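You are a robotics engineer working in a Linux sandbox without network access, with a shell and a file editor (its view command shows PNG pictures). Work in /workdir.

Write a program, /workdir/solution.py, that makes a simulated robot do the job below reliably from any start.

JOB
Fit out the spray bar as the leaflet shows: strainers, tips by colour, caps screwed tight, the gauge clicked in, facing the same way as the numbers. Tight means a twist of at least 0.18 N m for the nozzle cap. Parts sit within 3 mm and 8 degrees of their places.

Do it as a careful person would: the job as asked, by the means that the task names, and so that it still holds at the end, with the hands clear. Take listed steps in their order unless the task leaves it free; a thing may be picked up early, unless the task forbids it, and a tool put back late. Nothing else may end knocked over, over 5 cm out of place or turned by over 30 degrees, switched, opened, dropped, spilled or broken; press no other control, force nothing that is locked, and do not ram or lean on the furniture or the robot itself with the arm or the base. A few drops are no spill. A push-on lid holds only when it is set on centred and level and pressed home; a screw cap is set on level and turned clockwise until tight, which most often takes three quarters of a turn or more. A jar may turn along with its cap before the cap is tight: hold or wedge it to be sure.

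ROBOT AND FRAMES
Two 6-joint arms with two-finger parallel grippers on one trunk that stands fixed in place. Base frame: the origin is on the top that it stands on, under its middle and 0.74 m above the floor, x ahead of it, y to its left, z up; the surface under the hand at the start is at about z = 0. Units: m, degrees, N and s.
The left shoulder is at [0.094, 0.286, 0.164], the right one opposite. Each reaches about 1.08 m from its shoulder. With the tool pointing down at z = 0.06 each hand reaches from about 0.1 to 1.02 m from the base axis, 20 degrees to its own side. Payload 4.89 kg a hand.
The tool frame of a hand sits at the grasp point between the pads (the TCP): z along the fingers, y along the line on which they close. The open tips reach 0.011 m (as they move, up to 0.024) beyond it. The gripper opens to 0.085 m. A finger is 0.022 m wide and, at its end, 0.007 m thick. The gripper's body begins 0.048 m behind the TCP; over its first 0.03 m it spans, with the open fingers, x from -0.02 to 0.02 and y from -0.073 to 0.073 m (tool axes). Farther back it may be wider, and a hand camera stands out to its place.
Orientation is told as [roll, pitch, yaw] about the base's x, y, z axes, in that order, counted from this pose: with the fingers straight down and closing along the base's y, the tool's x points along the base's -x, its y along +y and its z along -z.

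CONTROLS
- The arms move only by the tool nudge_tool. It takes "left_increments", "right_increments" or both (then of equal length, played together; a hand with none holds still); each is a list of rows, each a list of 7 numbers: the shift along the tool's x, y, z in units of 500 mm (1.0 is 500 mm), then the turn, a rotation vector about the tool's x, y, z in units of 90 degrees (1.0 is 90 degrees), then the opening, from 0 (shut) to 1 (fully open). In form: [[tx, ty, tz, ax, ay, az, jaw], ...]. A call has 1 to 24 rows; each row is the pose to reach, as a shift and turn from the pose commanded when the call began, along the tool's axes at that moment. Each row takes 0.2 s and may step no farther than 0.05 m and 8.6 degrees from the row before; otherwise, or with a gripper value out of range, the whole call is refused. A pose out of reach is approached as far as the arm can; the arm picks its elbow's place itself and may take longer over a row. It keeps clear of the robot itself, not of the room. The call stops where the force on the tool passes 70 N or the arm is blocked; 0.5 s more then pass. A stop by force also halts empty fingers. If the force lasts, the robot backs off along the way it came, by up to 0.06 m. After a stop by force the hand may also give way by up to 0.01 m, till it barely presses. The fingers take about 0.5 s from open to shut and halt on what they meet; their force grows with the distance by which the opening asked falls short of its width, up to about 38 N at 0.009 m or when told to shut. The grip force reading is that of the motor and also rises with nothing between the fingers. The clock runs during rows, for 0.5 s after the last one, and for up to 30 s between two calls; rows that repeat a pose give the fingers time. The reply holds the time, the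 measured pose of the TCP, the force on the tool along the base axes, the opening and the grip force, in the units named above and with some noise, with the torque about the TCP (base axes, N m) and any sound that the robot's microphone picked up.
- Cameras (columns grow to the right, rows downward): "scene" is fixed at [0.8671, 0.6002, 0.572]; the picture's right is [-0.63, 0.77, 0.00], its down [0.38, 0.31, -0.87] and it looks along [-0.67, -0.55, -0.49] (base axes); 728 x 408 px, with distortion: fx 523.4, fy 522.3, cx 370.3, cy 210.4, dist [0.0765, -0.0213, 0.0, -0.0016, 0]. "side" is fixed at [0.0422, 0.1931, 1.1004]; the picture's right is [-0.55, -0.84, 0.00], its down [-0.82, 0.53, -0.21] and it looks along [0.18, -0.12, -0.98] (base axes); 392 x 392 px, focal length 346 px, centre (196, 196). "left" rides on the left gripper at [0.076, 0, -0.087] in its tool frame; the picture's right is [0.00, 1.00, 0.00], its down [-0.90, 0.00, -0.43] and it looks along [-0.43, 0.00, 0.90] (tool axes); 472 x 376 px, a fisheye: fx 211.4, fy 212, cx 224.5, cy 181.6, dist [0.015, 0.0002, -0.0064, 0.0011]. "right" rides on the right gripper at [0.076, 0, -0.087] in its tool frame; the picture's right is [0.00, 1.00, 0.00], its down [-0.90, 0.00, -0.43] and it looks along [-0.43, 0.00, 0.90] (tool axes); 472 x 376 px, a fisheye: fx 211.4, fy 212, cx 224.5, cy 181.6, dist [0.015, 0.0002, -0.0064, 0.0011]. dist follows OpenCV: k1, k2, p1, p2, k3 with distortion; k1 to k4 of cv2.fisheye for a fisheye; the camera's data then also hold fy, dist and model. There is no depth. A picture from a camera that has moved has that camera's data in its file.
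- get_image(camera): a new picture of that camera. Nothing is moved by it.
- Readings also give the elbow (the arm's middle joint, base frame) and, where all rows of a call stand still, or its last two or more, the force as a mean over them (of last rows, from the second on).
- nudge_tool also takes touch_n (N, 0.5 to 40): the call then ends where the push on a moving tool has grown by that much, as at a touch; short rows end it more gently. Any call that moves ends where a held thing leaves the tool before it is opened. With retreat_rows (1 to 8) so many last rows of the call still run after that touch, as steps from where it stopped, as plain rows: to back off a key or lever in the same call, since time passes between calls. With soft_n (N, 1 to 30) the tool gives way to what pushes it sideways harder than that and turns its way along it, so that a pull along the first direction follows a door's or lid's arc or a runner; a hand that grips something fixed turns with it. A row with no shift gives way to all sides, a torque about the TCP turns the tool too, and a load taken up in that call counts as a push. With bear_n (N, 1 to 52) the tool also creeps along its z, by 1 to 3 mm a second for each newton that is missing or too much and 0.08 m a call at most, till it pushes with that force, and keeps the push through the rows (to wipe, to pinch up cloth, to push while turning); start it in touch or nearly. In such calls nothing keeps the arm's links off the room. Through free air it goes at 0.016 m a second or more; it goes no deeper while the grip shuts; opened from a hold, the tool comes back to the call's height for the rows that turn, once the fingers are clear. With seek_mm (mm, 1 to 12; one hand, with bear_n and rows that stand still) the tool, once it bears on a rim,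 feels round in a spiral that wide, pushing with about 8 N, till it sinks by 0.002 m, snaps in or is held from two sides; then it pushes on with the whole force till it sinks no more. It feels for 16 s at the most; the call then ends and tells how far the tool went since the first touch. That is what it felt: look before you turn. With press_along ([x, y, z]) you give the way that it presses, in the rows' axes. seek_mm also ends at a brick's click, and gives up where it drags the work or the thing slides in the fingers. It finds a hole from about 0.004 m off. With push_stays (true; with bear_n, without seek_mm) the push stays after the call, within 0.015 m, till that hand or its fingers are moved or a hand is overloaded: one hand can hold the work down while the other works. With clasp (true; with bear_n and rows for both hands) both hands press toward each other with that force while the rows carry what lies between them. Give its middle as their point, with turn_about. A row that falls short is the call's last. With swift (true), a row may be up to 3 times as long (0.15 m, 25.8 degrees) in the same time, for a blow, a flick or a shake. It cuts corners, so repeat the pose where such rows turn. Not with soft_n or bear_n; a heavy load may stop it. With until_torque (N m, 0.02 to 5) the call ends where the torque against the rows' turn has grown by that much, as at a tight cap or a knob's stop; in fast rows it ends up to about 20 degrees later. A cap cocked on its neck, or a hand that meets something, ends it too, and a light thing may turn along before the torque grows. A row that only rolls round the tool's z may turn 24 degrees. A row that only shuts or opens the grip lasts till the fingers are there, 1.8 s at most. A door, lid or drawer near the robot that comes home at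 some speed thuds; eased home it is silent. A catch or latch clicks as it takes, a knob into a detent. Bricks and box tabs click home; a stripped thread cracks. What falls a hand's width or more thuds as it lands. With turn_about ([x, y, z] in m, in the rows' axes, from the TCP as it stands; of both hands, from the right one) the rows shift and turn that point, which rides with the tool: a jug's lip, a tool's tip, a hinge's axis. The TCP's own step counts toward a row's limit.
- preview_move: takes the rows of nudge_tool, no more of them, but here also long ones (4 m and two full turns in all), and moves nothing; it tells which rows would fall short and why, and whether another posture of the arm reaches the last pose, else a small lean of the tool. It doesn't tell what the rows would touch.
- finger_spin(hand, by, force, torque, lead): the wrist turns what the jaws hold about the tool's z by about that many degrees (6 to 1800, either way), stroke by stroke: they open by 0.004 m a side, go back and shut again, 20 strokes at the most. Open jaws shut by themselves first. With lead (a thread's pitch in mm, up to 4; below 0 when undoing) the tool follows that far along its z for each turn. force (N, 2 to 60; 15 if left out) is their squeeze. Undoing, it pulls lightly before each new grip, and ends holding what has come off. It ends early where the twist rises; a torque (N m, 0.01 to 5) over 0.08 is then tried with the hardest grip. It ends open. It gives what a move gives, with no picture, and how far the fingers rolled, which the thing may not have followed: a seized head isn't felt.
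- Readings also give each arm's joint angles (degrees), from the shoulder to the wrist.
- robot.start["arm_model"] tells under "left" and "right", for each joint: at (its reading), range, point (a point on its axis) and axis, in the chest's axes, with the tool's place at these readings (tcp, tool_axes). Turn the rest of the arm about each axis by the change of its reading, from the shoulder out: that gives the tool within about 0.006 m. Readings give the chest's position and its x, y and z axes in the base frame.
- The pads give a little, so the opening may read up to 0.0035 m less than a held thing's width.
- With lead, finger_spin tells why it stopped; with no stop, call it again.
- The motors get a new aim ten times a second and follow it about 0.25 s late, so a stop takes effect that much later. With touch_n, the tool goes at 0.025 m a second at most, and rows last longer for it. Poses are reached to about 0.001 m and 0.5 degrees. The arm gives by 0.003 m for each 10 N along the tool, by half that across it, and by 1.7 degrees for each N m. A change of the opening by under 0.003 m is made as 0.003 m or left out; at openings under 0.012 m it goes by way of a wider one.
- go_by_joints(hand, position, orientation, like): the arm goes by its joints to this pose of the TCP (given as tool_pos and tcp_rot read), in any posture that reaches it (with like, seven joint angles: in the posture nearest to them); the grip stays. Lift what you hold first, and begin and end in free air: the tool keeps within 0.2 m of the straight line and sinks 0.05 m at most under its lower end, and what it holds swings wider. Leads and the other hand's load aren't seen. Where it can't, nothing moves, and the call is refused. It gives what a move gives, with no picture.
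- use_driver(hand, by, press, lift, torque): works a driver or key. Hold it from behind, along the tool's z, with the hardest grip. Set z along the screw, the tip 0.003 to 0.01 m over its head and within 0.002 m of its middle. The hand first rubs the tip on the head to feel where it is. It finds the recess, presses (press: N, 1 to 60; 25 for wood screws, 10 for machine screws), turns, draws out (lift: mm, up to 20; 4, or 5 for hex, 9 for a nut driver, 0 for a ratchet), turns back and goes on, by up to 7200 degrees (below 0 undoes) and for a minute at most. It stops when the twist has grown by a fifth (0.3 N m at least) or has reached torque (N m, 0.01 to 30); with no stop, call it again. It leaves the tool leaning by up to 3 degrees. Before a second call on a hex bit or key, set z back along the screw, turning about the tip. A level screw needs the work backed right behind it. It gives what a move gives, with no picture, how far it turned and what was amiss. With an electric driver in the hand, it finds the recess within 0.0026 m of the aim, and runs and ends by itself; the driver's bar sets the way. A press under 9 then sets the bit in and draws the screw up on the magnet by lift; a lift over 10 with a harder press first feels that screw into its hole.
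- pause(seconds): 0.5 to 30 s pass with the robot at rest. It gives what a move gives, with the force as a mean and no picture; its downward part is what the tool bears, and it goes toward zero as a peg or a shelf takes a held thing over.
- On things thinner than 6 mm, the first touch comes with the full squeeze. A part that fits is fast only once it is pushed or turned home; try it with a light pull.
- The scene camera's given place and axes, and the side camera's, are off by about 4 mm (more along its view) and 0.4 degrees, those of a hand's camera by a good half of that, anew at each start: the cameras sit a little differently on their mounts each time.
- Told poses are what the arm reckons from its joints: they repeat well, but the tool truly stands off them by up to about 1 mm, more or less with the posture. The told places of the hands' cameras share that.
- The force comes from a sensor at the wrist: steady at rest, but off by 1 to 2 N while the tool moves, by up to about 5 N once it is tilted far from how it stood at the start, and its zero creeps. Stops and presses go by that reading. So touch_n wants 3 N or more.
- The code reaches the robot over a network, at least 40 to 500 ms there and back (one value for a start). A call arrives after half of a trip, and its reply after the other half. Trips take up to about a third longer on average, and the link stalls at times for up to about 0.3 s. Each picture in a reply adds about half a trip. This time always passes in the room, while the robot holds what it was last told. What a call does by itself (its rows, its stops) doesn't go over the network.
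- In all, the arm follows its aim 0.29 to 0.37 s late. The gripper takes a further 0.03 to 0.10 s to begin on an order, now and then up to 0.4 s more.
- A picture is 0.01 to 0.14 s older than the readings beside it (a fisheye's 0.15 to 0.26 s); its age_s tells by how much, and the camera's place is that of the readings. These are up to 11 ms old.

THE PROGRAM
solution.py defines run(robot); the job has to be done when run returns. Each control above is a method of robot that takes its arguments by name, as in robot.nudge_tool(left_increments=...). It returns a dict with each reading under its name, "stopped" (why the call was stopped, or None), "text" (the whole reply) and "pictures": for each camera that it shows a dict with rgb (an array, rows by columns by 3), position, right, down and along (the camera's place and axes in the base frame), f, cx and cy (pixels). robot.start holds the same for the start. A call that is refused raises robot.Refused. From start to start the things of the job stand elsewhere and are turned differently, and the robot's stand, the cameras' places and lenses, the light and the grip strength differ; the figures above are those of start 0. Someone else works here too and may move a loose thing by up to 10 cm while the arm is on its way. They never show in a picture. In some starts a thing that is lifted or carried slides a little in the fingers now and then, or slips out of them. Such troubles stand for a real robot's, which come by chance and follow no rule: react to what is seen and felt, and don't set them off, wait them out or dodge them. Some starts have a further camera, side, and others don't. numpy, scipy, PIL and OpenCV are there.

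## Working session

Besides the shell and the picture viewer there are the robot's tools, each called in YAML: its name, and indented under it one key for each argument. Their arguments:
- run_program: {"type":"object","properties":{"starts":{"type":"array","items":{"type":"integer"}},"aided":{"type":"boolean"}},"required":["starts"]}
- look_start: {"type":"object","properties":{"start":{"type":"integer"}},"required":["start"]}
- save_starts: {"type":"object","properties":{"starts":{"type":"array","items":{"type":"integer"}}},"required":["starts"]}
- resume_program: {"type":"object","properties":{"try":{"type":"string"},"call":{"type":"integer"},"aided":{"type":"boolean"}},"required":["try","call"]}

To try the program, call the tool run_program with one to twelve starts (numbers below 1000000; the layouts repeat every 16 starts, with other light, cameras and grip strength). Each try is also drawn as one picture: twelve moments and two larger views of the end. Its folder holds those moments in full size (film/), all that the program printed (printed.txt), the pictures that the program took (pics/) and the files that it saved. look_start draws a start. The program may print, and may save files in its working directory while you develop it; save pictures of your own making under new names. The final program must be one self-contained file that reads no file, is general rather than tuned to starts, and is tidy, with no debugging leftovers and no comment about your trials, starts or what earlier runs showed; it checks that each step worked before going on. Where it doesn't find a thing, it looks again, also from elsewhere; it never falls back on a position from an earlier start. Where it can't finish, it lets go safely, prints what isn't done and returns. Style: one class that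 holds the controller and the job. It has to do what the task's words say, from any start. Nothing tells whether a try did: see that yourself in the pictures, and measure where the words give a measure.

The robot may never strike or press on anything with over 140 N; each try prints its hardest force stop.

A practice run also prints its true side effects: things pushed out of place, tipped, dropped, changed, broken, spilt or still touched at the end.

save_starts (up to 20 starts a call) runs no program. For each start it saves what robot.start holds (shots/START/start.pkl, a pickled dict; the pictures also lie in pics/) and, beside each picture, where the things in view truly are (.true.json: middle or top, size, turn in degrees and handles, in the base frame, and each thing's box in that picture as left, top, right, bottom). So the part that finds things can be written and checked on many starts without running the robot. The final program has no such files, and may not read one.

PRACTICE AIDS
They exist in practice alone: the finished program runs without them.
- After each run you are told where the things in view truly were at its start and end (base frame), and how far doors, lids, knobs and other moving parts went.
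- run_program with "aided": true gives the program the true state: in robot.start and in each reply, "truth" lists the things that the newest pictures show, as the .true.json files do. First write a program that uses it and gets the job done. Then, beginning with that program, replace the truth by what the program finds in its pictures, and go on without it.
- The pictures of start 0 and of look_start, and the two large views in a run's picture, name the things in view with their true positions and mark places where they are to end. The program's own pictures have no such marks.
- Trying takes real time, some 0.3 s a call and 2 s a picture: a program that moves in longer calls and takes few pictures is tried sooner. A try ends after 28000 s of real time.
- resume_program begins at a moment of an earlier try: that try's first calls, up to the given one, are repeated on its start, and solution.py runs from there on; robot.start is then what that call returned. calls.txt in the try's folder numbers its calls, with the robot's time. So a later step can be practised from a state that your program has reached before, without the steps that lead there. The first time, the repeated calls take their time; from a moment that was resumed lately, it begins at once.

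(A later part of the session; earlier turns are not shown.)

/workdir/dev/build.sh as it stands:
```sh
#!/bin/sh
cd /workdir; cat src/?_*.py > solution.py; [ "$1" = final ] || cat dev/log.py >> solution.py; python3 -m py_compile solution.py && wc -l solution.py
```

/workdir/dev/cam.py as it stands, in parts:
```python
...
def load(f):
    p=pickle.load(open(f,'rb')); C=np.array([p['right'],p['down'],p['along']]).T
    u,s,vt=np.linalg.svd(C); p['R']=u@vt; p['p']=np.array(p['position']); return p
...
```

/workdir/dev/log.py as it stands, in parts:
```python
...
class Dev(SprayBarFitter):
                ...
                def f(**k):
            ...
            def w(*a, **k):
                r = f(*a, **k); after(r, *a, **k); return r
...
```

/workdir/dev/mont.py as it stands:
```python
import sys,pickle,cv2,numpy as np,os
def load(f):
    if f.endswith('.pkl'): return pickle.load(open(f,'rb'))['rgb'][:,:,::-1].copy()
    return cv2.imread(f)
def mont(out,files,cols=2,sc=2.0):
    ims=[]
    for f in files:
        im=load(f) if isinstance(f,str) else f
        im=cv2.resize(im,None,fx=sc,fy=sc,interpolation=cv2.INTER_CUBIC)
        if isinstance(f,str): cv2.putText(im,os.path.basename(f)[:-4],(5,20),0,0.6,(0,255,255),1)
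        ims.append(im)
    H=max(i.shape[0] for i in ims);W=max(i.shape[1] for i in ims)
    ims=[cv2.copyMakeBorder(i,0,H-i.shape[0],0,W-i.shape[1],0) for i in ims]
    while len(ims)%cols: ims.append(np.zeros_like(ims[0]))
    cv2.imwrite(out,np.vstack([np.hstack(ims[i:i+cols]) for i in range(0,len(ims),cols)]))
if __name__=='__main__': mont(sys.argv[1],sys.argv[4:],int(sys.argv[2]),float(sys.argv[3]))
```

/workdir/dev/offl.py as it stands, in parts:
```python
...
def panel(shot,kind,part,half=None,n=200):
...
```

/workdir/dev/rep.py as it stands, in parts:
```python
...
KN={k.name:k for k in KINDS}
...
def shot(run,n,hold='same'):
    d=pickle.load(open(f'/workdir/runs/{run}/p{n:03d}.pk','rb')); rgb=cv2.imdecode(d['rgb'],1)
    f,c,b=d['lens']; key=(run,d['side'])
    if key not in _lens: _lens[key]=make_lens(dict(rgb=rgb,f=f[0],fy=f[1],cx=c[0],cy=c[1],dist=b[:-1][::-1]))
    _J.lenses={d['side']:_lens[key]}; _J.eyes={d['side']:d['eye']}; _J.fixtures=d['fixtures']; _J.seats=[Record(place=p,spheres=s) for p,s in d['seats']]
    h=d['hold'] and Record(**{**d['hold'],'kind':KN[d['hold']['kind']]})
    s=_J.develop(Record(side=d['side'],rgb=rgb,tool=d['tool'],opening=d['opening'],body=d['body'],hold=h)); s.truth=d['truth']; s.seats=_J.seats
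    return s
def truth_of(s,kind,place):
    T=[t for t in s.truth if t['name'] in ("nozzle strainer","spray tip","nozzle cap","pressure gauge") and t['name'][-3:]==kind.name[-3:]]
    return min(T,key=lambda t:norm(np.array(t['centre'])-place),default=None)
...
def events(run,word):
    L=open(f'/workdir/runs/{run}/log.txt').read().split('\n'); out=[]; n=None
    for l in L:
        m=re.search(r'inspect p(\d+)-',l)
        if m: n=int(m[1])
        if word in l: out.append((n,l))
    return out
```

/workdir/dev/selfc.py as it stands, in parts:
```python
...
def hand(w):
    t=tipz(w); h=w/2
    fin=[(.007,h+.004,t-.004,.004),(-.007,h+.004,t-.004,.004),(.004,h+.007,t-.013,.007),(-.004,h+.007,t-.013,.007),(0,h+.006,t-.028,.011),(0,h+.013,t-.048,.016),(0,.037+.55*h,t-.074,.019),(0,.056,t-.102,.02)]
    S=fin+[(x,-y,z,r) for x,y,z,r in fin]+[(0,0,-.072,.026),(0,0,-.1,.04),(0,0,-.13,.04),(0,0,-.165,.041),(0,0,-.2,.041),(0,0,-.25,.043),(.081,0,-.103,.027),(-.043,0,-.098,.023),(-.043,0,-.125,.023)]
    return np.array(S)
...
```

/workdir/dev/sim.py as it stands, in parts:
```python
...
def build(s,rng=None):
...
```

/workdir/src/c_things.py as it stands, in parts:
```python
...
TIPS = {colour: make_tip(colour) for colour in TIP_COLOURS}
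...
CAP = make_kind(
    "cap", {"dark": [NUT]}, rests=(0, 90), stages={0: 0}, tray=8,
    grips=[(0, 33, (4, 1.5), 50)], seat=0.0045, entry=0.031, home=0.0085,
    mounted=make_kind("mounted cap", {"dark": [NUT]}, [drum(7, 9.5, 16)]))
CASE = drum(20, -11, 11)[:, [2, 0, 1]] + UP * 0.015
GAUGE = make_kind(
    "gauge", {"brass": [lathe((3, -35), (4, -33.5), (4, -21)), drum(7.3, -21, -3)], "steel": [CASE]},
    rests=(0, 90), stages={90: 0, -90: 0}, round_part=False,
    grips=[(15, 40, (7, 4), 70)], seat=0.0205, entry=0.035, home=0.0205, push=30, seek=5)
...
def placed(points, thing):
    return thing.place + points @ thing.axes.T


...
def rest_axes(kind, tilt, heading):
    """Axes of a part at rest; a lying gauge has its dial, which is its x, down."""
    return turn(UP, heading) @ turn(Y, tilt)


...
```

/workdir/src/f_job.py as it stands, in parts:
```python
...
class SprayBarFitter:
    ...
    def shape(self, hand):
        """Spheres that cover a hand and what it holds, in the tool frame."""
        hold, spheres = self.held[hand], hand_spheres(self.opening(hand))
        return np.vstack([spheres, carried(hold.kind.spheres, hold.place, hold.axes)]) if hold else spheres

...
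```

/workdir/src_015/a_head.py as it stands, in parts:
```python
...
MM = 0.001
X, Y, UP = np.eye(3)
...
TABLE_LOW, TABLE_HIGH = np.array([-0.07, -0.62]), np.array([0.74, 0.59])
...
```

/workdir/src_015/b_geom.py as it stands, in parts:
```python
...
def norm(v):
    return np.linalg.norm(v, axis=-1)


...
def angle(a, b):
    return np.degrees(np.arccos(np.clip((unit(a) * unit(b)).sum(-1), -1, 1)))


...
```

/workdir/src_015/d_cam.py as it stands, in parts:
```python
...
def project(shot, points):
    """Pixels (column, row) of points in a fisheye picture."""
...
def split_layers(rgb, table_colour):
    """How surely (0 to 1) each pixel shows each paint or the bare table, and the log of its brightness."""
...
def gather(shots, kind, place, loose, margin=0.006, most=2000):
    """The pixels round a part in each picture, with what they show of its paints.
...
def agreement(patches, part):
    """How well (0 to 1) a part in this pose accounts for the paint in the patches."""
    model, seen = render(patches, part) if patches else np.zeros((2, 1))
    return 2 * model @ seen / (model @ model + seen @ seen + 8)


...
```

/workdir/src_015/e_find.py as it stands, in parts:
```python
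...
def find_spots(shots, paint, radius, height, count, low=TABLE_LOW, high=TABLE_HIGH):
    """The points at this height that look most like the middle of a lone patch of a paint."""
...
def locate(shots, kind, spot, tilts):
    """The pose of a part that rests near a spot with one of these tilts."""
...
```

View /workdir/v/a.png

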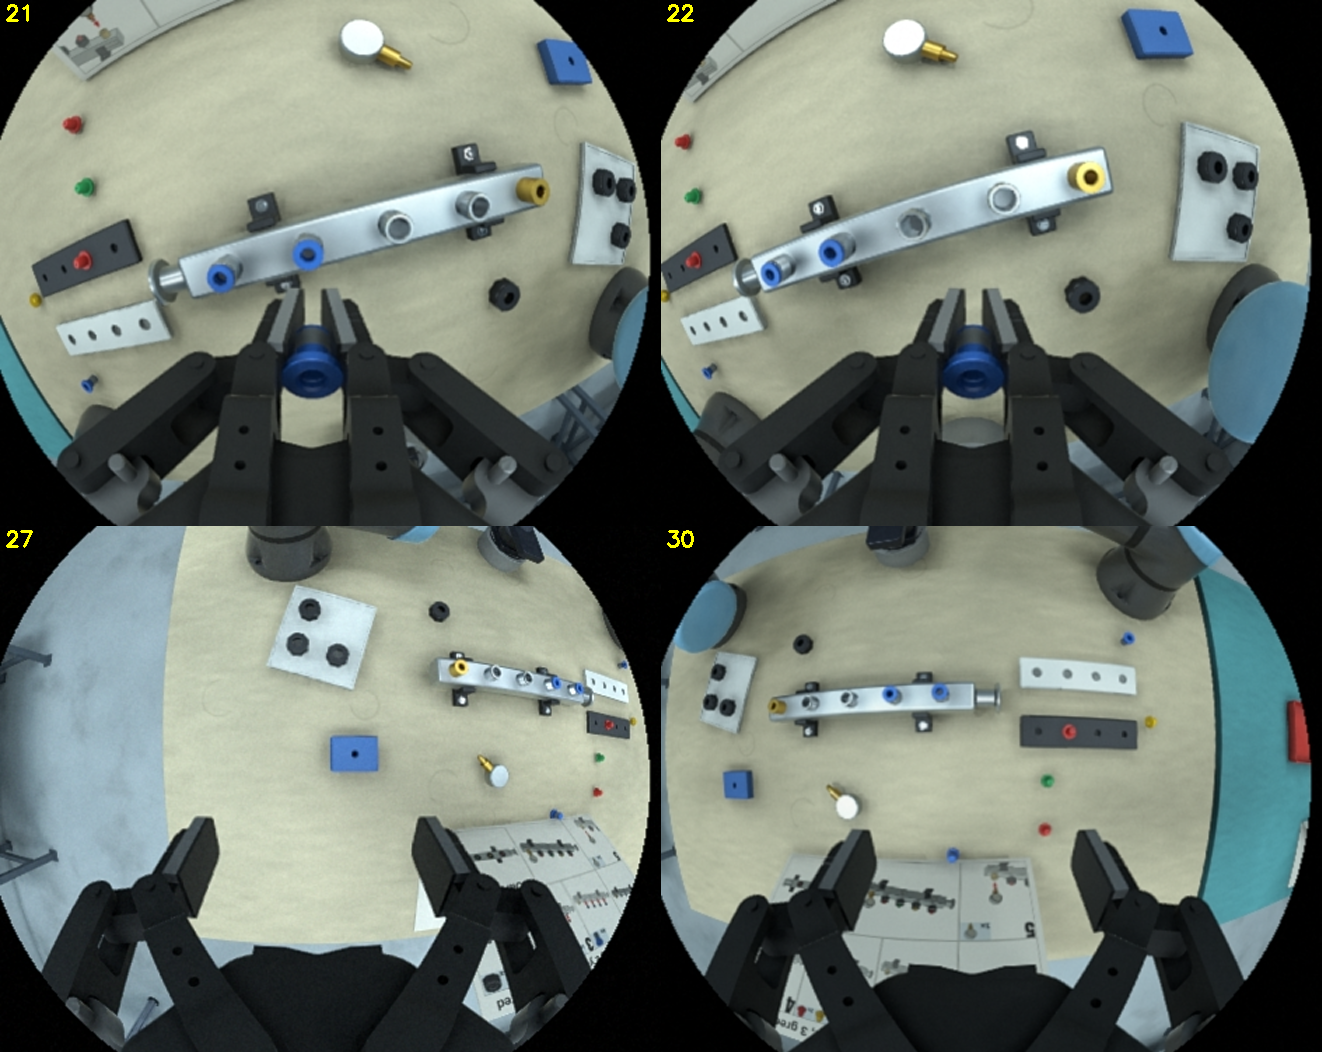

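```bash
cd /workdir && tail -28 runs/015_start48/log.txt | cut -c1-330 | grep -v locate; echo; awk '/== gauge/{f=1} f' runs/015_start62/log.txt | cut -c1-330 | head -24; echo; grep -B9 -A7 "SETBACK" runs/015_start53/log.txt | cut -c1-230
```

```text
  863 c268 !! SETBACK the strainer isn't where it was seen.
  876 c269 == strainer 4 try 7 real 1393
  917 c290 stock p108 eyes ['(0.9 1.0 2.7)', '(-2.7 -0.3 -1.3)'] socket (299.3 -174.0 74.5) gau[448, -83]0.95 cap[198, -387]0.96 cap[181, -169]0.96 cap[258, -405]0.94 cap[276, -345]0.94 gre[420, 238]0.86 yel[322, 419]0.86 red[345, 270]0.95 red[495, 236]0.89 str[434, -338]0.20
  917 c290   plan left c12.5(12.3 0.3 0.0) lean-20 w21 tilt 20>20 
  955 c294   inspect p109-110 [[-17, 121, -60], [12, -61, -59]] base 52
  955 c294 !! SETBACK the strainer isn't where it was seen.
  967 c295 == strainer 4 try 8 real 1544
  967 c295 !! SETBACK the left hand finds no clear way.
  970 c296 == strainer 4 try 9 real 1547
  970 c296 !! SETBACK a pose is out of reach.
  970 c296 == strainer 4 try 10 real 1547
  970 c296 !! SETBACK a pose is out of reach.
  970 c296 == strainer 4 try 11 real 1547
  970 c296 !! SETBACK a pose is out of reach.
  970 c296 == strainer 4 try 12 real 1547
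  970 c296 !! SETBACK a pose is out of reach.
  970 c296 == strainer 4 try 13 real 1547
  970 c296 !! SETBACK a pose is out of reach.
  970 c296 !! SETBACK Stopped: strainer 4 could not be fitted. Not done: strainer 4, red tip 1, yellow tip 2, green tip 3, red tip 4, cap 1, cap 2, cap 3, cap 4, gauge.
  970 c296 END real 1547 left 10

 1028 c320 == gauge 5 try 0 real 1509
 1028 c320   plan left c5.4(1.4 1.8 2.2) lean-50 w40 tilt 40>52 
 1042 c326   inspect p79-80 [[-21, 120, -57], [-38, 0, -77]] base 34
 1042 c326   locate gauge (518.6 -271.1 17.1) t84 h-125 m0.64 TRUE-est (7.4 7.1 -6.1) t90 y-36
 1042 c326   locate gauge (518.9 -270.5 16.0) t85 h-126 m0.63 TRUE-est (7.1 6.5 -5.0) t90 y-36
 1042 c326   locate gauge (519.1 -270.0 15.7) t86 h-126 m0.64 TRUE-est (6.9 6.0 -4.7) t90 y-36
 1042 c326   locate gauge (517.3 -271.9 17.9) t84 h-126 m0.63 TRUE-est (8.7 7.9 -6.9) t90 y-36
 1042 c326 !! SETBACK the gauge isn't where it was seen.
 1054 c327 == gauge 5 try 1 real 1547
 1054 c327 !! SETBACK the left hand finds no clear way.
 1059 c328 == gauge 5 try 2 real 1553
 1059 c328 !! SETBACK the left hand finds no clear way.
 1059 c328 == gauge 5 try 3 real 1554
 1059 c328 !! SETBACK the left hand finds no clear way.
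 1059 c328 == gauge 5 try 4 real 1555
 1059 c328 !! SETBACK the left hand finds no clear way.
 1059 c328 == gauge 5 try 5 real 1556
 1059 c328 !! SETBACK the left hand finds no clear way.
 1059 c328 == gauge 5 try 6 real 1557
 1059 c328 !! SETBACK the left hand finds no clear way.
 1059 c328 == gauge 5 try 7 real 1559
 1059 c328 !! SETBACK the left hand finds no clear way.
 1059 c328 == gauge 5 try 8 real 1560
 1059 c328 !! SETBACK the left hand finds no clear way.

   88 c28   felt went (-1.8 0.1 -13.6)
   96 c34   inspect p9-10 [[-13, -80, -59], [-13, 100, -60]] base 52
   96 c34   upright mounted strainer (300.1 85.4 65.3) m0.97 d (-0.4 0.0 -0.5) TRUE-est (-0.1 -0.4 0.7) t0 y-151
   96 c34 == strainer 2 try 0 real 215
   96 c34   plan left c1.4(0.8 0.6 0.0) lean30 w21 tilt 30>30 
  107 c39   inspect p11-12 [[-10, -80, -59], [-10, 100, -59]] base 52
  107 c39   locate strainer (301.1 428.9 12.0) t0 h0 m0.96 TRUE-est (-0.1 0.1 -0.0) t0 y-154
  107 c39   plan left c1.4(0.9 0.6 0.0) lean30 w21 tilt 30>30 
  117 c42   closed op 0.0 off (0.1 0.1 0.4)
  117 c42 !! SETBACK the fingers missed the strainer.
  121 c44 == strainer 2 try 1 real 244
  121 c44   plan left c1.5(0.9 0.6 0.0) lean-30 w21 tilt 30>30 
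  131 c49   inspect p13-14 [[-20, -80, -59], [-32, 100, -80]] base 52
  131 c49   locate strainer (386.3 444.0 11.8) t0 h0 m0.97 TRUE-est (0.7 0.0 0.2) t0 y-154
  131 c49   plan left c0.7(0.5 0.3 0.0) lean-20 w21 tilt 20>20 
  138 c53   inspect p15-16 [[-18, 99, -59], [-19, -80, -60]] base 53
  138 c53   locate strainer (386.4 444.0 11.9) t0 h0 m0.96 TRUE-est (0.6 -0.0 0.1) t0 y-154
--
  463 c202   lowered short 0.8 F [-0.2, -0.5, 2.3]
  472 c208   inspect p55-56 [[-16, -80, -60], [-17, 100, -60]] base 54
  472 c208   upright mounted tip (300.2 -109.6 83.8) m0.97 d (0.2 -0.1 -0.0) TRUE-est (-0.2 -0.4 0.2) t0 y-144
  472 c208 == cap 1 try 0 real 739
  472 c208   plan right c3.5(1.8 0.6 1.1) lean30 w33 tilt 30>30 
  487 c214   inspect p57-58 [[-10, -100, -59], [-9, 80, -58]] base 51
  487 c214   locate cap (199.4 -286.9 12.0) t97 h136 m0.85 TRUE-est (1.6 -2.1 6.0) t0 y-117
  487 c214   locate cap (199.4 -286.9 11.9) t97 h135 m0.85 TRUE-est (1.6 -2.1 6.1) t0 y-117
  487 c214   plan right c20.8(19.4 1.0 0.3) lean-40 w33 tilt 57>40 
  494 c216 !! SETBACK the right hand finds no clear way.
  500 c217 == cap 1 try 1 real 776
  500 c217   plan right c20.1(16.7 1.6 1.8) lean50 w33 tilt 49>50 
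  510 c222   inspect p60-61 [[-22, 57, -56], [-64, -99, -95]] base 45
  510 c222   locate cap (201.3 -289.1 17.5) t0 h0 m0.92 TRUE-est (-0.3 0.1 0.5) t0 y-117
  510 c222   plan right c5.1(3.5 0.6 1.1) lean30 w33 tilt 30>30 
  520 c226   inspect p62-63 [[-10, 80, -60], [-9, -100, -57]] base 51
  520 c226   locate cap (199.1 -287.1 11.6) t98 h136 m0.85 TRUE-est (1.9 -1.9 6.4) t0 y-117
  520 c226   locate cap (199.1 -287.1 11.7) t98 h135 m0.85 TRUE-est (1.9 -1.9 6.3) t0 y-117
  520 c226   plan right c21.7(18.2 1.6 1.8) lean50 w33 tilt 50>50 
  530 c230   inspect p64-65 [[-23, 58, -57], [-64, -99, -95]] base 46
  530 c230   locate cap (201.4 -289.2 17.5) t0 h0 m0.92 TRUE-est (-0.4 0.2 0.5) t0 y-117
  530 c230   plan right c5.1(3.4 0.6 1.1) lean30 w33 tilt 30>30 
  539 c234   inspect p66-67 [[-10, 80, -59], [-10, -100, -58]] base 51
  539 c234   locate cap (199.1 -287.1 11.9) t98 h132 m0.85 TRUE-est (1.9 -1.9 6.1) t0 y-117
  539 c234   locate cap (199.2 -287.1 11.9) t98 h131 m0.85 TRUE-est (1.8 -1.9 6.1) t0 y-117
  539 c234   plan right c21.1(17.7 1.6 1.8) lean50 w33 tilt 50>50 
  539 c234 !! SETBACK the cap isn't seen clearly.
  543 c235 == cap 1 try 2 real 838
  543 c235   plan right c5.1(3.0 1.0 1.1) lean-40 w33 tilt 40>40 
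  555 c240   inspect p68-69 [[-21, 101, -57], [-38, -80, -77]] base 52
  555 c240   locate cap (181.2 -363.8 17.6) t0 h0 m0.98 TRUE-est (-0.2 -0.2 0.4) t0 y69
  555 c240   plan right c5.4(3.4 1.0 1.0) lean-40 w33 tilt 40>40 
  564 c243   closed op 33.6 off (-0.2 0.2 -0.4)
  581 c250   inspect p70-71 [[-21, 40, -57], [-22, -39, -58]] base 23
--
  881 c317   inspect p84-85 [[-15, 79, -60], [-16, -99, -60]] base 52
  881 c317   upright mounted cap (300.1 -44.5 79.1) m0.96 d (-0.0 -0.4 0.1) TRUE-est (-0.1 -0.5 -0.1) t0 y123
  889 c320   closed op 33.6 off (0.1 -0.8 0.4)
  889 c321     >  fingers rolled: 720.0|strokes: 5 F [0.7, 0.9, 0.2] op 0.05
  933 c321   spun 720 (720.0, False) (300.3 -45.1 95.7)
  933 c322     > the twist at the wrist rose to the torque asked for fingers rolled: 350.0|strokes: 5 F [0.2, 0.8, 0.2] op 0.0492
  971 c322   spun 720 (350.0, True) (300.1 -45.0 93.9)
  973 c323 == cap 4 try 0 real 1465
  973 c323   plan right c18.6(17.2 1.0 0.3) lean-40 w33 tilt 58>40 
  980 c326 !! SETBACK the right hand finds no clear way.
  987 c327 == cap 4 try 1 real 1482
  987 c327   plan right c19.6(16.2 1.6 1.8) lean50 w33 tilt 50>50 
  997 c332   inspect p87-88 [[-22, 57, -56], [-65, -118, -96]] base 49
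  997 c332   locate cap (201.6 -289.2 17.5) t0 h0 m0.96 TRUE-est (-0.6 0.2 0.5) t0 y-117
  997 c332   plan right c5.2(3.5 0.6 1.1) lean30 w33 tilt 30>30 
 1007 c336   inspect p89-90 [[-10, 79, -58], [-9, -100, -58]] base 51
 1007 c336   locate cap (199.4 -286.8 12.1) t98 h129 m0.84 TRUE-est (1.6 -2.2 5.9) t0 y-117
 1007 c336   locate cap (199.3 -286.7 12.1) t98 h132 m0.85 TRUE-est (1.7 -2.3 5.9) t0 y-117
 1007 c336   plan right c21.1(17.7 1.6 1.8) lean50 w33 tilt 50>50 
 1017 c340   inspect p91-92 [[-23, 57, -57], [-65, -117, -96]] base 49
 1017 c340   locate cap (201.2 -289.2 17.5) t0 h0 m0.97 TRUE-est (-0.2 0.2 0.5) t0 y-117
 1017 c340   plan right c5.2(3.5 0.6 1.1) lean30 w33 tilt 30>30 
 1026 c344   inspect p93-94 [[-11, 79, -59], [-9, -100, -57]] base 51
 1026 c344   locate cap (200.0 -287.5 11.0) t83 h-44 m0.85 TRUE-est (1.0 -1.5 7.0) t0 y-117
 1026 c344   locate cap (199.3 -287.0 12.1) t97 h135 m0.85 TRUE-est (1.7 -2.0 5.9) t0 y-117
 1026 c344   plan right c19.9(17.5 0.6 1.8) lean-30 w33 tilt 54>30 
 1026 c344 !! SETBACK the cap isn't seen clearly.
 1030 c345 == cap 4 try 2 real 1540
 1045 c354 stock p98 eyes ['(-2.0 -0.6 3.8)', '(1.1 1.2 -5.1)'] socket (298.9 -173.3 74.5) gau[556, -337]0.94 cap[201, -290]0.78
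 1045 c354   plan right c4.0(3.4 0.3 0.3) lean-20 w33 tilt 20>20 
 1069 c360   inspect p99-100 [[-19, 120, -59], [-18, -40, -59]] base 46
 1069 c360   locate cap (201.4 -288.9 17.7) t0 h0 m0.98 TRUE-est (-0.4 -0.1 0.3) t0 y-117
 1069 c360   plan right c4.1(2.7 0.3 1.1) lean-20 w33 tilt 20>20 
 1077 c363   closed op 34.0 off (-0.0 0.1 0.6)
```

```bash
cd /workdir && sed -n 75,200p src/d_cam.py; sed -n 1,12p src/e_find.py
```

```text
    light, cool = (r + g + b) / 3, lead(b, r)
    warm, grey = np.maximum(lead(np.minimum(r, g), b), 0), ramp(np.abs(cool - 0.06), 0.26, 0.16)
    return {"blue": sharpen(np.maximum(np.minimum(cool, 2.5 * lead(b, g)), 0.08), 0.2, 0.32),
            "red": sharpen(np.maximum(lead(r, g) - warm, 0), 0.07, 0.16),
            "green": sharpen(np.maximum(np.minimum(lead(g, r), 2.5 * lead(g, b)), 0), 0.07, 0.14),
            "yellow": sharpen(warm, 0.12, 0.24), "brass": sharpen(warm, 0.07, 0.15),
            "dark": sharpen(0.6 - light + 2 * np.clip(cool, 0, 0.11), 0.15, 0.28) * grey,
            "steel": sharpen(np.maximum(cool, 0.3 * np.maximum(light - 1.06, 0)), 0.03, 0.06) * grey,
            "bare": ramp(np.abs(cool), 0.06, 0.02), "log": np.log(light + 0.06)}


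def sample(shot, layer, points):
    """Values of a layer at points in space; NaN outside the picture."""
    pixels = project(shot, points)
    return map_coordinates(layer, [pixels[..., 1], pixels[..., 0]], order=1, cval=np.nan)


def visible(shot, layer, hidden):
    """One of the picture's layers, with NaN where it is hidden."""
    return np.where(hidden, np.nan, shot.layers[layer])


def contrast(shot, layer, high, low, gain):
    """Mean evidence, from -1 to 1, that the layer is higher at the points high than at the points low."""
    step = gain * np.nan_to_num(sample(shot, layer, high) - sample(shot, layer, low))
    return np.mean(step / (1 + np.abs(step)), -1)


def climb(score, start, steps):
    """The parameters near start with the highest score, and that score; steps are their scales."""
    steps = np.asarray(steps, float)
    simplex = np.vstack([np.zeros(len(steps)), np.eye(len(steps))])
    best = minimize(lambda u: -score(start + u * steps), simplex[0], method="Nelder-Mead",
                    options={"initial_simplex": simplex, "xatol": 0.02, "fatol": 1e-5})
    return start + best.x * steps, -best.fun


def coverage(patch, piece, swell):
    """How much (0 to 1) of each pixel of a patch a convex piece covers, when it is fattened by swell pixels."""
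    corners = project(patch.shot, piece)
    a, b = unit(corners[-len(CIRCLE):].mean(0) - corners[:len(CIRCLE)].mean(0) + 1e-9)
    normals = CIRCLE[:, :2] @ [[a, b], [-b, a]]
    return 0.5 - 0.5 * np.tanh((patch.pixels @ normals.T - (corners @ normals.T).max(0)).max(1) - swell)


def gather(shots, kind, place, loose, margin=0.006, most=2000):
    """The pixels round a part in each picture, with what they show of its paints.

    A part that is held or mounted isn't hidden by the bar, and only its first paint can be trusted.
    """
    patches, paints = [], kind.paints[:None if loose else 1]
    for shot in shots:
        far = norm(place - shot.eye)
        shown = ~shot.hand & (shot.sight @ unit(place - shot.eye).astype(np.float32) > np.cos((kind.reach + margin) / far))
        for paint in paints:
            limit = np.inf if paint in ("dark", "steel") else far  # these look like the fixtures and the robot
            clear = shown & (shot.depth >= limit) if loose else shown
            rows, columns = np.argwhere(clear)[::1 + clear.sum() // most].T
            if len(rows):
                patches.append(Record(shot=shot, paint=paint, pixels=np.stack([columns, rows], 1).astype(float),
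                                      values=shot.layers[paint][rows, columns], missing=0.0, stray=0.0))
    return patches


def render(patches, part, swell=0.0):
    """What the patches would show of a part, and what they do show.

    Plain pieces may show the paint or not. Of the gauge's case only the top surely looks like steel.
    Each patch tells how much paint may be missing on the part, and how much may stray beside it.
    """
    pieces, model = [(paint, placed(piece, part)) for paint, piece in part.kind.pieces], []
    for patch in patches:
        must = may = 0.0
        for paint, piece in sorted(pieces, key=lambda item: -norm(item[1].mean(0) - patch.shot.eye)):
            cover = coverage(patch, piece, swell)
            if paint in (patch.paint, None):
                may = np.maximum(may, cover)
            if paint == patch.paint == "steel":
                cover = coverage(patch, piece[piece[:, 2] > piece[:, 2].max() - 0.008], swell)
            must = np.maximum(must, cover) if paint == patch.paint else np.minimum(must, 1 - cover)
        model.append(np.clip(patch.values, must - patch.missing, may + patch.stray))
    return np.concatenate(model), np.concatenate([patch.values for patch in patches])


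def agreement(patches, part):
    """How well (0 to 1) a part in this pose accounts for the paint in the patches."""
    model, seen = render(patches, part) if patches else np.zeros((2, 1))
    return 2 * model @ seen / (model @ model + seen @ seen + 8)


def fit_pose(patches, guess, shifts, turns=(), pivot=np.zeros(3), swell=0.2):
    """The pose near guess that explains the patches best, with its match (0 to 1) and its misfit.

    shifts and turns are the ways in which the part may differ from the guess, each as long as its
    standard deviation; the turns are about the pivot, a point of the part. swell is the number of
    pixels by which blur may have fattened the outline.
    """
    if sum(len(patch.pixels) for patch in patches) < 30:
        return Record(kind=guess.kind, place=guess.place, axes=guess.axes, match=0.0, misfit=np.inf)
    shifts, turns = np.reshape(shifts, (-1, 3)), np.reshape(turns, (-1, 3))

    def pose(u):
        axes = turn_by(u[1 + len(shifts):] @ turns) @ guess.axes
        place = guess.place + u[1:1 + len(shifts)] @ shifts + (guess.axes - axes) @ pivot
        return Record(kind=guess.kind, place=place, axes=axes)

    def errors(u):
        return np.concatenate([np.subtract(*render(patches, pose(u), swell * u[0])), u])

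    best = least_squares(errors, np.zeros(1 + len(shifts) + len(turns)), method="lm", xtol=1e-3, ftol=1e-3, max_nfev=150)
    part = pose(best.x)
    part.match, part.misfit = agreement(patches, part), 2 * best.cost
    return part


def rest_guesses(kind, tilt, spot, sight):
    """Poses at rest whose painted pieces have their middle on this line of sight."""
    for heading in range(0, 360 if tilt % 180 else 1 if kind.round else 180, 60 if kind.round else 30):
        axes = rest_axes(kind, tilt, heading)
        rise = stand_height(kind, axes) + kind.tray / 2 + axes[2] @ kind.middle - spot[2]
        yield Record(kind=kind, place=spot + sight * rise / sight[2] - axes @ kind.middle, axes=axes)


def free_turns(kind, axes, tilt=3.0):
    """The turns of a part at rest: freely about the vertical, where that shows, and a little aslant."""
    return [X * tilt, Y * tilt] + ([] if kind.round and abs(axes[2, 2]) > 0.98 else [UP * 30])


# ---------------------------------------------------------------- finding things

def level_grid(low, high, cell, height):
    xs, ys = np.arange(low[0], high[0], cell), np.arange(low[1], high[1], cell)
    return np.stack(np.meshgrid(xs, ys, [height], indexing="ij"), -1)[:, :, 0]


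def read_grid(grid, values, points):
    """Values of a map at the cells under these points."""
    cells = (points[..., :2] - grid[0, 0, :2]) / (grid[1, 0, 0] - grid[0, 0, 0])
```

```bash
cd /workdir && cat > dev/t41.py <<'E'
exec(open('/workdir/dev/rep.py').read())
cases=[('015_start53',57,CAP,(201,-289,18),0),('015_start49',41,TIPS['green'],(345,273,18),0),('015_start62',79,GAUGE,(526,-264,11),90),('015_start50',83,GAUGE,(434,-273,11),90)]
rows=[]
for run,n,kind,p,tl in cases:
    S=[shot(run,n),shot(run,n+1)]; t=truth_of(S[0],kind,np.array(p)*MM)
    true=Record(kind=kind,place=np.array(t['centre']),axes=rest_axes(kind,tl,t['yaw']-90))
    spot=placed(kind.middle,true); f=locate(S,kind,spot,kind.rests)
    print(run,'fit',(f.place*1e3).round(1),'%.0f'%angle(f.axes[:,2],UP),'%.2f'%f.match,'true match %.2f'%agreement(gather(S,kind,true.place,True,margin=0.012),true))
    for tl in kind.rests:
        g=locate(S,kind,spot,(tl,)); print('   ',tl,(g.place*1e3).round(1),'%.0f m%.2f misfit %.1f'%(angle(g.axes[:,2],UP),g.match,g.misfit))
    rows.append(np.hstack([panel(s,kind,true,n=230) for s in S]+[panel(s,kind,f,n=230)[:,230:] for s in S]))
cv2.imwrite('v/a.png',np.vstack(rows))
E
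OMP_NUM_THREADS=1 python dev/t41.py
```

```text
015_start53 fit [ 199.4 -286.9   12. ] 97 0.85 true match 0.82
    0 [ 200.7 -287.8   14.9] 6 m0.84 misfit 518.0
    90 [ 199.4 -286.9   12. ] 97 m0.85 misfit 456.6
015_start49 fit [346.2 272.1  11.6] 41 0.87 true match 0.89
    0 [345.6 273.5  18. ] 0 m0.89 misfit 84.9
    41 [346.2 272.1  11.6] 41 m0.87 misfit 92.8
    108 [345.9 273.9  16.3] 112 m0.88 misfit 98.2
015_start62 fit [ 519.7 -270.3   16. ] 85 0.64 true match 0.55
    0 [ 518.4 -252.1   39.4] 12 m0.54 misfit 992.6
    90 [ 519.7 -270.3   16. ] 85 m0.64 misfit 640.1
015_start50 fit [ 436.6 -275.1   11. ] 90 0.77 true match 0.56
    0 [ 421.7 -240.4   19.4] 7 m0.57 misfit 867.9
    90 [ 436.6 -275.1   11. ] 90 m0.77 misfit 297.6
```

View /workdir/v/a.png

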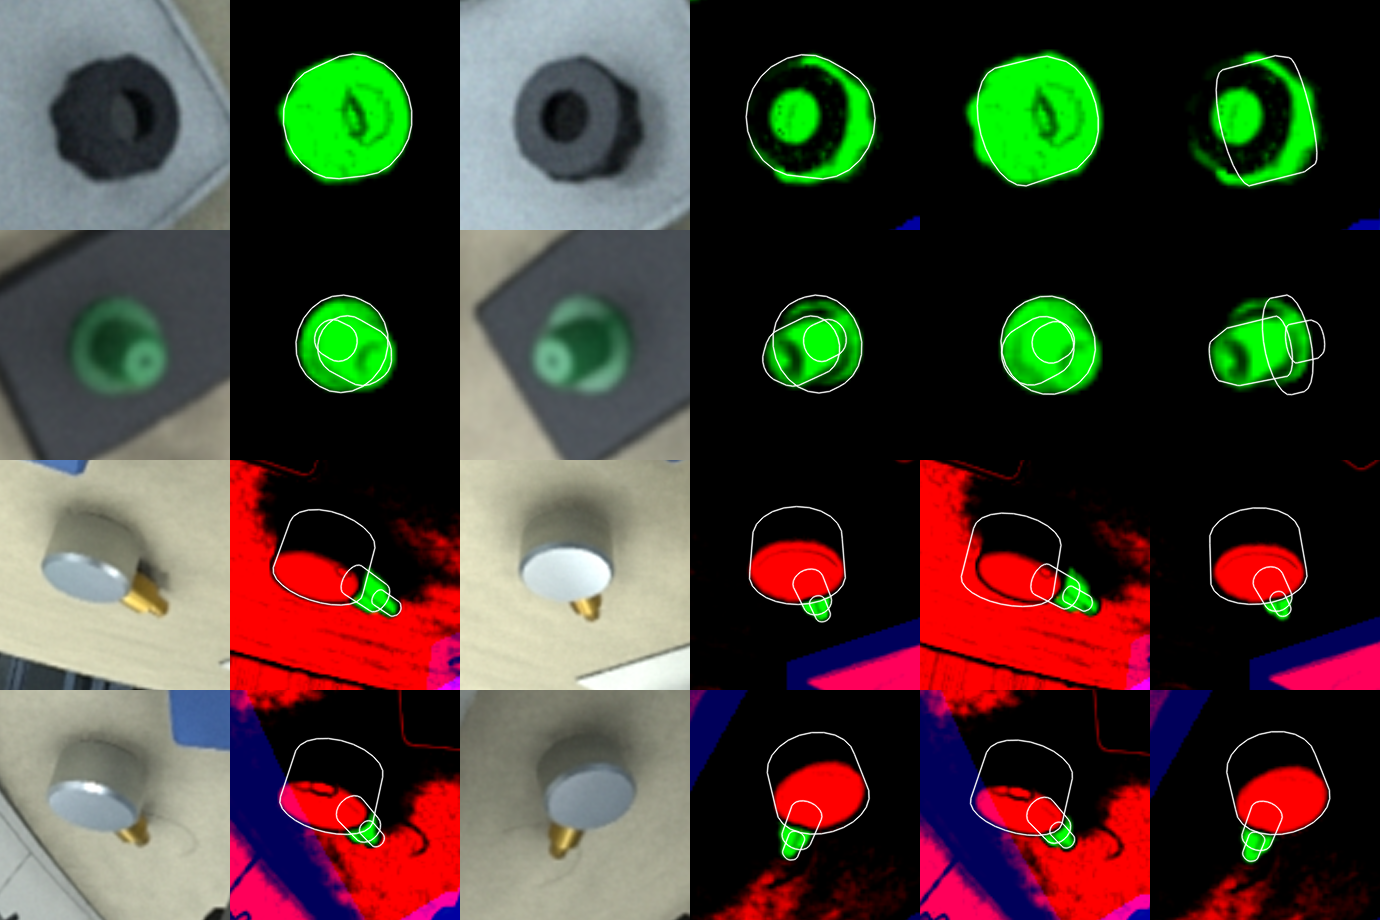

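```bash
cd /workdir && cat > dev/t42.py <<'E'
# collect crops of close looks with truth: t42 OUT RUNS...
exec(open('/workdir/dev/rep.py').read())
import glob
out=[]
for run in sys.argv[2:]:
    seen=set()
    for n,l in events(run,'  locate'):
        if n in seen: continue
        seen.add(n); m=re.search(r'locate (.+?) \(([-\d. ]+)\)',l); kind=KN[m[1]]; est=np.array(m[2].split(),float)*MM
        S=[shot(run,n),shot(run,n+1)]; t=truth_of(S[1],kind,est) or truth_of(S[0],kind,est)
        if not t or norm(np.array(t['centre'])-est)>0.03: continue
        item=dict(run=run,n=n,kind=kind.name,truth=t,est=est,shots=[])
        for s in S:
            ground=s.eye[:2]-s.sight[...,:2]*(s.eye[2]/np.minimum(s.sight[...,2:],-MM))
            table=((ground>TABLE_LOW)&(ground<TABLE_HIGH)).all(-1)&~s.hand&np.isinf(s.depth)
            tc=np.median(s.rgb[table],0).astype(np.float32)
            u,v=project(s,np.array(t['centre'])).astype(int); r=int((kind.reach+0.035)/norm(est-s.eye)*230)
            x0,y0=max(u-r,0),max(v-r,0); sl=np.s_[y0:v+r,x0:u+r]
            item['shots'].append(dict(rgb=s.rgb[sl].copy(),tc=tc,sight=s.sight[sl].copy(),hand=s.hand[sl].copy(),depth=s.depth[sl].astype(np.float32),eye=s.eye,axes=s.axes,focal=s.lens.focal,centre=s.lens.centre-[x0,y0],bend=s.lens.bend))
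        out.append(item)
pickle.dump(out,open(sys.argv[1],'wb')); print(len(out))
E
export OMP_NUM_THREADS=1; mkdir -p bench; (python dev/t42.py bench/a.pk $(cd runs; ls -d 015_*; ls -d 014_* | head -5) & python dev/t42.py bench/b.pk $(cd runs; ls -d 013_*; ls -d 014_* | tail -7); wait); ls -la bench
```

```text
298
360
total 381552
drwxr-xr-x  2 agent agent      4096 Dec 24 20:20 .
drwxr-xr-x 15 agent agent      4096 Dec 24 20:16 ..
-rw-r--r--  1 agent agent 171046345 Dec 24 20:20 a.pk
-rw-r--r--  1 agent agent 219651640 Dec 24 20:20 b.pk
```

```bash
cd /workdir && cat > dev/bench.py <<'E'
exec(open('/workdir/dev/rep.py').read())
def items(): return pickle.load(open('/workdir/bench/a.pk','rb'))+pickle.load(open('/workdir/bench/b.pk','rb'))
def shots_of(it):
    return [Record(rgb=d['rgb'],tc=d['tc'],sight=d['sight'],hand=d['hand'],depth=d['depth'],eye=d['eye'],axes=d['axes'],lens=Record(focal=d['focal'],centre=d['centre'],bend=d['bend']),layers=split_layers(d['rgb'],d['tc'])) for d in it['shots']]
def pose_of(it):
    t=it['truth']; kind=KN[it['kind']]; tl=t['tilt'] if t['tilt']>3 else 0
    return Record(kind=kind,place=np.array(t['centre'],float),axes=rest_axes(kind,tl,t['yaw']-90))
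def mask(s,part,pieces):
    c=np.zeros(s.sight.shape[:2],np.uint8)
    for p in pieces: cv2.fillConvexPoly(c,cv2.convexHull((project(s,placed(p,part))*16).round().astype(np.int32)),1,8,4)
    return c>0
E
cat > dev/t43.py <<'E'
exec(open('/workdir/dev/bench.py').read())
R={}
for it in items():
    kind=KN[it['kind']]; t=it['truth']
    if (t['tilt']>3)!=(kind is GAUGE): continue
    P=pose_of(it)
    for k,s in enumerate(shots_of(it)):
        allm=mask(s,P,[p for _,p in kind.pieces]); dist=distance_transform_edt(~allm)
        ok=~s.hand&np.isinf(s.depth)
        for paint in kind.paints:
            ps=[p for n,p in kind.pieces if n==paint]
            if paint=='steel': w=placed(ps[0],P); ps=[ps[0][w[:,2]>w[:,2].max()-0.004]]
            if paint=='blue': ps=ps[:1]
            m=mask(s,P,ps)
            if paint=='brass': m&=~mask(s,P,[CASE])
            ins=(distance_transform_edt(m)>2.5)&ok; out=(dist>3)&(dist<14)&ok
            if ins.sum()<20 or out.sum()<20: continue
            L=s.layers[paint]; R.setdefault(paint,[]).append((1-L[ins].mean(),L[out].mean(),it['run'],it['n']+k,(s.rgb/s.tc)[ins&(L<0.5)],(s.rgb/s.tc)[out&(L>0.5)],s.rgb[ins&(L<0.5)],s.tc))
for p,v in R.items():
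    a=np.array([x[:2] for x in v]); print(p,len(v),'miss pct 50/90/99/max',np.percentile(a[:,0],[50,90,99,100]).round(2),'stray',np.percentile(a[:,1],[50,90,99,100]).round(2))
    for x in sorted(v,key=lambda x:-x[0])[:5]:
        if x[0]>0.2: print('   miss %.2f'%x[0],x[2],x[3],np.median(x[4],0).round(2),np.median(x[6],0),x[7])
    for x in sorted(v,key=lambda x:-x[1])[:5]:
        if x[1]>0.1: print('   stray %.2f'%x[1],x[2],x[3],np.median(x[5],0).round(2),x[7])
E
OMP_NUM_THREADS=1 python dev/t43.py
```

```text
blue 294 miss pct 50/90/99/max [0.11 0.16 0.19 0.21] stray [0.   0.   0.   0.01]
   miss 0.21 013_start25 5 [0.42 0.49 0.65] [67. 82. 99.] [161. 169. 152.]
red 122 miss pct 50/90/99/max [0.05 0.11 0.2  0.21] stray [0. 0. 0. 0.]
   miss 0.21 015_start54 30 [0.79 0.49 0.57] [115.5  74.5  73.5] [146. 151. 130.]
   miss 0.21 015_start54 48 [0.97 0.64 0.73] [139.  95.  93.] [143. 149. 128.]
yellow 54 miss pct 50/90/99/max [0.15 0.23 0.28 0.3 ] stray [0. 0. 0. 0.]
   miss 0.30 015_start52 40 [1.03 0.94 0.59] [131.5 124.   69. ] [128. 132. 116.]
   miss 0.26 015_start55 35 [1.14 1.03 0.64] [174.  157.   89.5] [153. 153. 139.]
   miss 0.26 015_start56 36 [1.08 0.98 0.57] [156.  142.5  73. ] [144. 146. 128.]
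   miss 0.25 013_start29 36 [1.1  1.   0.56] [180. 162.  78.] [164. 162. 140.]
   miss 0.25 015_start52 39 [1.07 0.97 0.57] [142.  132.5  68. ] [133. 136. 120.]
green 77 miss pct 50/90/99/max [0.1  0.29 0.42 0.43] stray [0.   0.   0.02 0.02]
   miss 0.43 014_start34 68 [0.7  0.81 0.77] [ 95.  117.5 104.5] [135. 145. 135.]
   miss 0.41 013_start28 57 [0.59 0.87 0.82] [104. 159. 135.] [177. 182. 165.]
   miss 0.41 014_start34 86 [0.71 0.8  0.77] [ 94.5 115.5 103. ] [134. 144. 134.]
   miss 0.35 013_start25 42 [0.56 0.95 0.84] [ 98.  173.  137.5] [174. 182. 164.]
   miss 0.34 014_start34 81 [0.52 0.88 0.77] [ 74.5 131.  104. ] [143. 149. 135.]
dark 350 miss pct 50/90/99/max [0.08 0.2  0.59 0.83] stray [0.   0.01 0.1  0.22]
   miss 0.83 013_start22 117 [0.84 0.8  0.74] [46. 51. 56.] [55. 64. 76.]
   miss 0.60 015_start53 89 [0.57 0.62 0.76] [76. 85. 93.] [133. 138. 123.]
   miss 0.60 015_start53 62 [0.57 0.62 0.76] [71. 80. 87.] [125. 129. 115.]
   miss 0.59 015_start53 93 [0.57 0.62 0.76] [76. 85. 93.] [133. 137. 122.]
   miss 0.59 013_start23 94 [0.57 0.61 0.73] [64.  72.  79.5] [113. 119. 109.]
   stray 0.22 014_start44 98 [0.19 0.22 0.28] [165. 178. 169.]
   stray 0.15 015_start51 72 [0.33 0.34 0.34] [144. 157. 149.]
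   stray 0.12 015_start49 55 [0.38 0.41 0.45] [156. 160. 149.]
   stray 0.10 013_start17 80 [0.32 0.35 0.4 ] [172. 180. 166.]
brass 48 miss pct 50/90/99/max [0.11 0.22 1.   1.  ] stray [0. 0. 0. 0.]
   miss 1.00 015_start54 79 [1.49 1.54 1.68] [221. 231. 225.] [148. 150. 134.]
   miss 1.00 015_start54 80 [1.43 1.5  1.69] [185. 193. 189.] [129. 129. 112.]
   miss 0.38 015_start50 83 [0.9  0.81 0.62] [131. 121.  88.] [145. 149. 142.]
   miss 0.29 015_start50 87 [0.94 0.84 0.66] [117. 109.  81.] [125. 129. 123.]
   miss 0.23 015_start53 106 [1.52 1.43 1.  ] [213. 207. 129.] [140. 145. 129.]
steel 50 miss pct 50/90/99/max [0.04 0.08 0.9  0.9 ] stray [0.   0.1  0.4  0.51]
   miss 0.90 015_start54 80 [1.02 1.01 0.84] [131. 130.  94.] [129. 129. 112.]
   miss 0.90 015_start54 79 [1.   0.98 0.9 ] [148. 147. 120.] [148. 150. 134.]
   stray 0.51 015_start62 79 [1.3  1.31 1.29] [161. 160. 140.]
   stray 0.28 015_start50 83 [1.32 1.29 1.2 ] [145. 149. 142.]
   stray 0.28 015_start50 87 [1.32 1.28 1.2 ] [125. 129. 123.]
   stray 0.11 015_start54 79 [1.49 1.53 1.68] [148. 150. 134.]
   stray 0.11 015_start54 80 [1.44 1.5  1.69] [129. 129. 112.]
```

```bash
cd /workdir && cat > dev/t44.py <<'E'
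# locate benchmark: t44 OUT part nparts [step]
exec(open('/workdir/dev/bench.py').read())
I=items(); k,n=int(sys.argv[2]),int(sys.argv[3]); out=[]
sel=[it for i,it in enumerate(I) if it['run'].startswith('015') or it['truth']['tilt']>3 or (it['kind'] in('cap','green tip') and i%3==0)]
for it in sel[k::n]:
    kind=KN[it['kind']]; S=shots_of(it); c=np.array(it['truth']['centre']); t0=time.time()
    rng=np.random.default_rng(it['n'])
    spots=find_spots(S,kind.paints[0],kind.radius,0.014,5,c-0.04,c+0.04)
    spot=min(spots,key=lambda s:norm(s-c)) if len(spots) else c
    f=locate(S,kind,spot,kind.rests)
    if 0.55<f.match<0.88: f=max(f,locate(S,kind,placed(kind.middle,f),kind.rests),key=lambda f:f.match)
    out.append((it['run'],it['n'],it['kind'],it['truth']['tilt'],angle(f.axes[:,2],UP),(c-f.place)*1e3,f.match,time.time()-t0))
pickle.dump(out,open(sys.argv[1]+str(k),'wb'))
E
cat > dev/t45.py <<'E'
import pickle,sys,numpy as np
R=sum([pickle.load(open(sys.argv[1]+str(k),'rb')) for k in (0,1)],[])
for kind in ('strainer','red tip','yellow tip','green tip','cap','gauge'):
    r=[x for x in R if x[2]==kind]; e=np.array([np.linalg.norm(x[5]) for x in r]); m=np.array([x[6] for x in r])
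    print('%-10s n%d err 50/90/max'%(kind,len(r)),np.percentile(e,[50,90,100]).round(1),'match min/10/50',np.percentile(m,[0,10,50]).round(2),'t %.1f'%np.mean([x[7] for x in r]))
for x in sorted(R,key=lambda x:x[:2]):
    if abs(x[3]-x[4])>8 or np.linalg.norm(x[5])>2.5 or x[6]<0.8: print('  ',x[0],x[1],x[2],'t%d est %.0f'%(x[3],x[4]),x[5].round(1),'m%.2f'%x[6])
E
cat > dev/bl.sh <<'E'
cd /workdir; export OMP_NUM_THREADS=1; dev/build.sh >/dev/null; (python dev/t44.py /tmp/$1 0 2 & python dev/t44.py /tmp/$1 1 2; wait); python dev/t45.py /tmp/$1
E
chmod +x dev/bl.sh; cat dev/load.py | head; time dev/bl.sh base
```

```text
import sys,pickle,glob,time,json
sys.path.insert(0,'/workdir/dev')
exec(''.join(open(f).read() for f in sorted(glob.glob('/workdir/src/?_*.py')) if 'c_cam' not in f))
from mont import mont
strainer   n86 err 50/90/max [0.7 1.3 7.9] match min/10/50 [0.92 0.94 0.96] t 1.1
red tip    n56 err 50/90/max [0.6 1.1 3. ] match min/10/50 [0.93 0.96 0.97] t 1.4
yellow tip n45 err 50/90/max [0.9 1.7 3.8] match min/10/50 [0.88 0.91 0.96] t 1.4
green tip  n82 err 50/90/max [0.8 1.3 6.6] match min/10/50 [0.87 0.92 0.95] t 1.4
cap        n103 err 50/90/max [ 0.7  5.  14.9] match min/10/50 [0.79 0.85 0.96] t 0.3
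gauge      n26 err 50/90/max [1.2 3.1 3.3] match min/10/50 [0.69 0.84 0.97] t 3.2
   013_start23 105 cap t0 est 0 [ 1.3  1.2 -7.4] m0.94
   013_start23 141 cap t0 est 0 [ 0.6  0.  -7.3] m0.92
   013_start23 147 cap t90 est 92 [ 1.1 -1.5 -4.2] m0.97
   013_start25 77 gauge t90 est 90 [-2.3  2.2  0.1] m0.95
   013_start27 37 red tip t41 est 0 [-0.2 -2.7 -1. ] m0.96
   014_start32 97 cap t90 est 90 [-0.8  1.9 -3.3] m0.85
   014_start32 99 cap t90 est 0 [-2.1  2.1 -4.2] m0.89
   014_start32 101 cap t90 est 0 [0.8 1.3 3.4] m0.81
   014_start32 103 cap t97 est 90 [-1.6  1.9 -2.3] m0.85
   014_start32 105 cap t97 est 90 [-2.7  1.4 -2. ] m0.94
   014_start32 111 cap t90 est 87 [-13.   -2.5  -6.9] m0.79
   014_start32 113 cap t90 est 88 [-8.6 -4.  -8.1] m0.85
   014_start32 149 cap t90 est 89 [-7.1 -4.6 -8.8] m0.83
   014_start34 85 green tip t0 est 41 [ 2.5 -1.   0.6] m0.88
   014_start36 61 red tip t40 est 108 [ 1.3 -0.5  1.9] m0.93
   014_start36 63 red tip t40 est 108 [-1.3 -1.6  2.1] m0.94
   014_start38 23 strainer t38 est 0 [7.9 0.2 1.1] m0.98
   014_start38 57 yellow tip t40 est 108 [2.9 1.4 2. ] m0.89
   015_start49 41 green tip t0 est 41 [-1.2  0.9  6.4] m0.87
   015_start50 83 gauge t90 est 90 [-2.5  2.1  0. ] m0.77
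   015_start50 87 gauge t90 est 90 [-2.5  1.9  0.1] m0.76
   015_start53 57 cap t0 est 97 [ 1.6 -2.1  6.1] m0.85
   015_start53 62 cap t0 est 98 [ 1.9 -1.9  6.4] m0.85
   015_start53 66 cap t0 est 98 [ 1.9 -2.   6.2] m0.85
   015_start53 89 cap t0 est 98 [ 1.7 -2.3  5.9] m0.85
   015_start53 93 cap t0 est 97 [ 1.6 -2.   5.9] m0.85
   015_start62 79 gauge t90 est 90 [ 1.9  2.5 -0.1] m0.69
real	4m0.179s
user	7m44.723s
sys	0m0.868s
```

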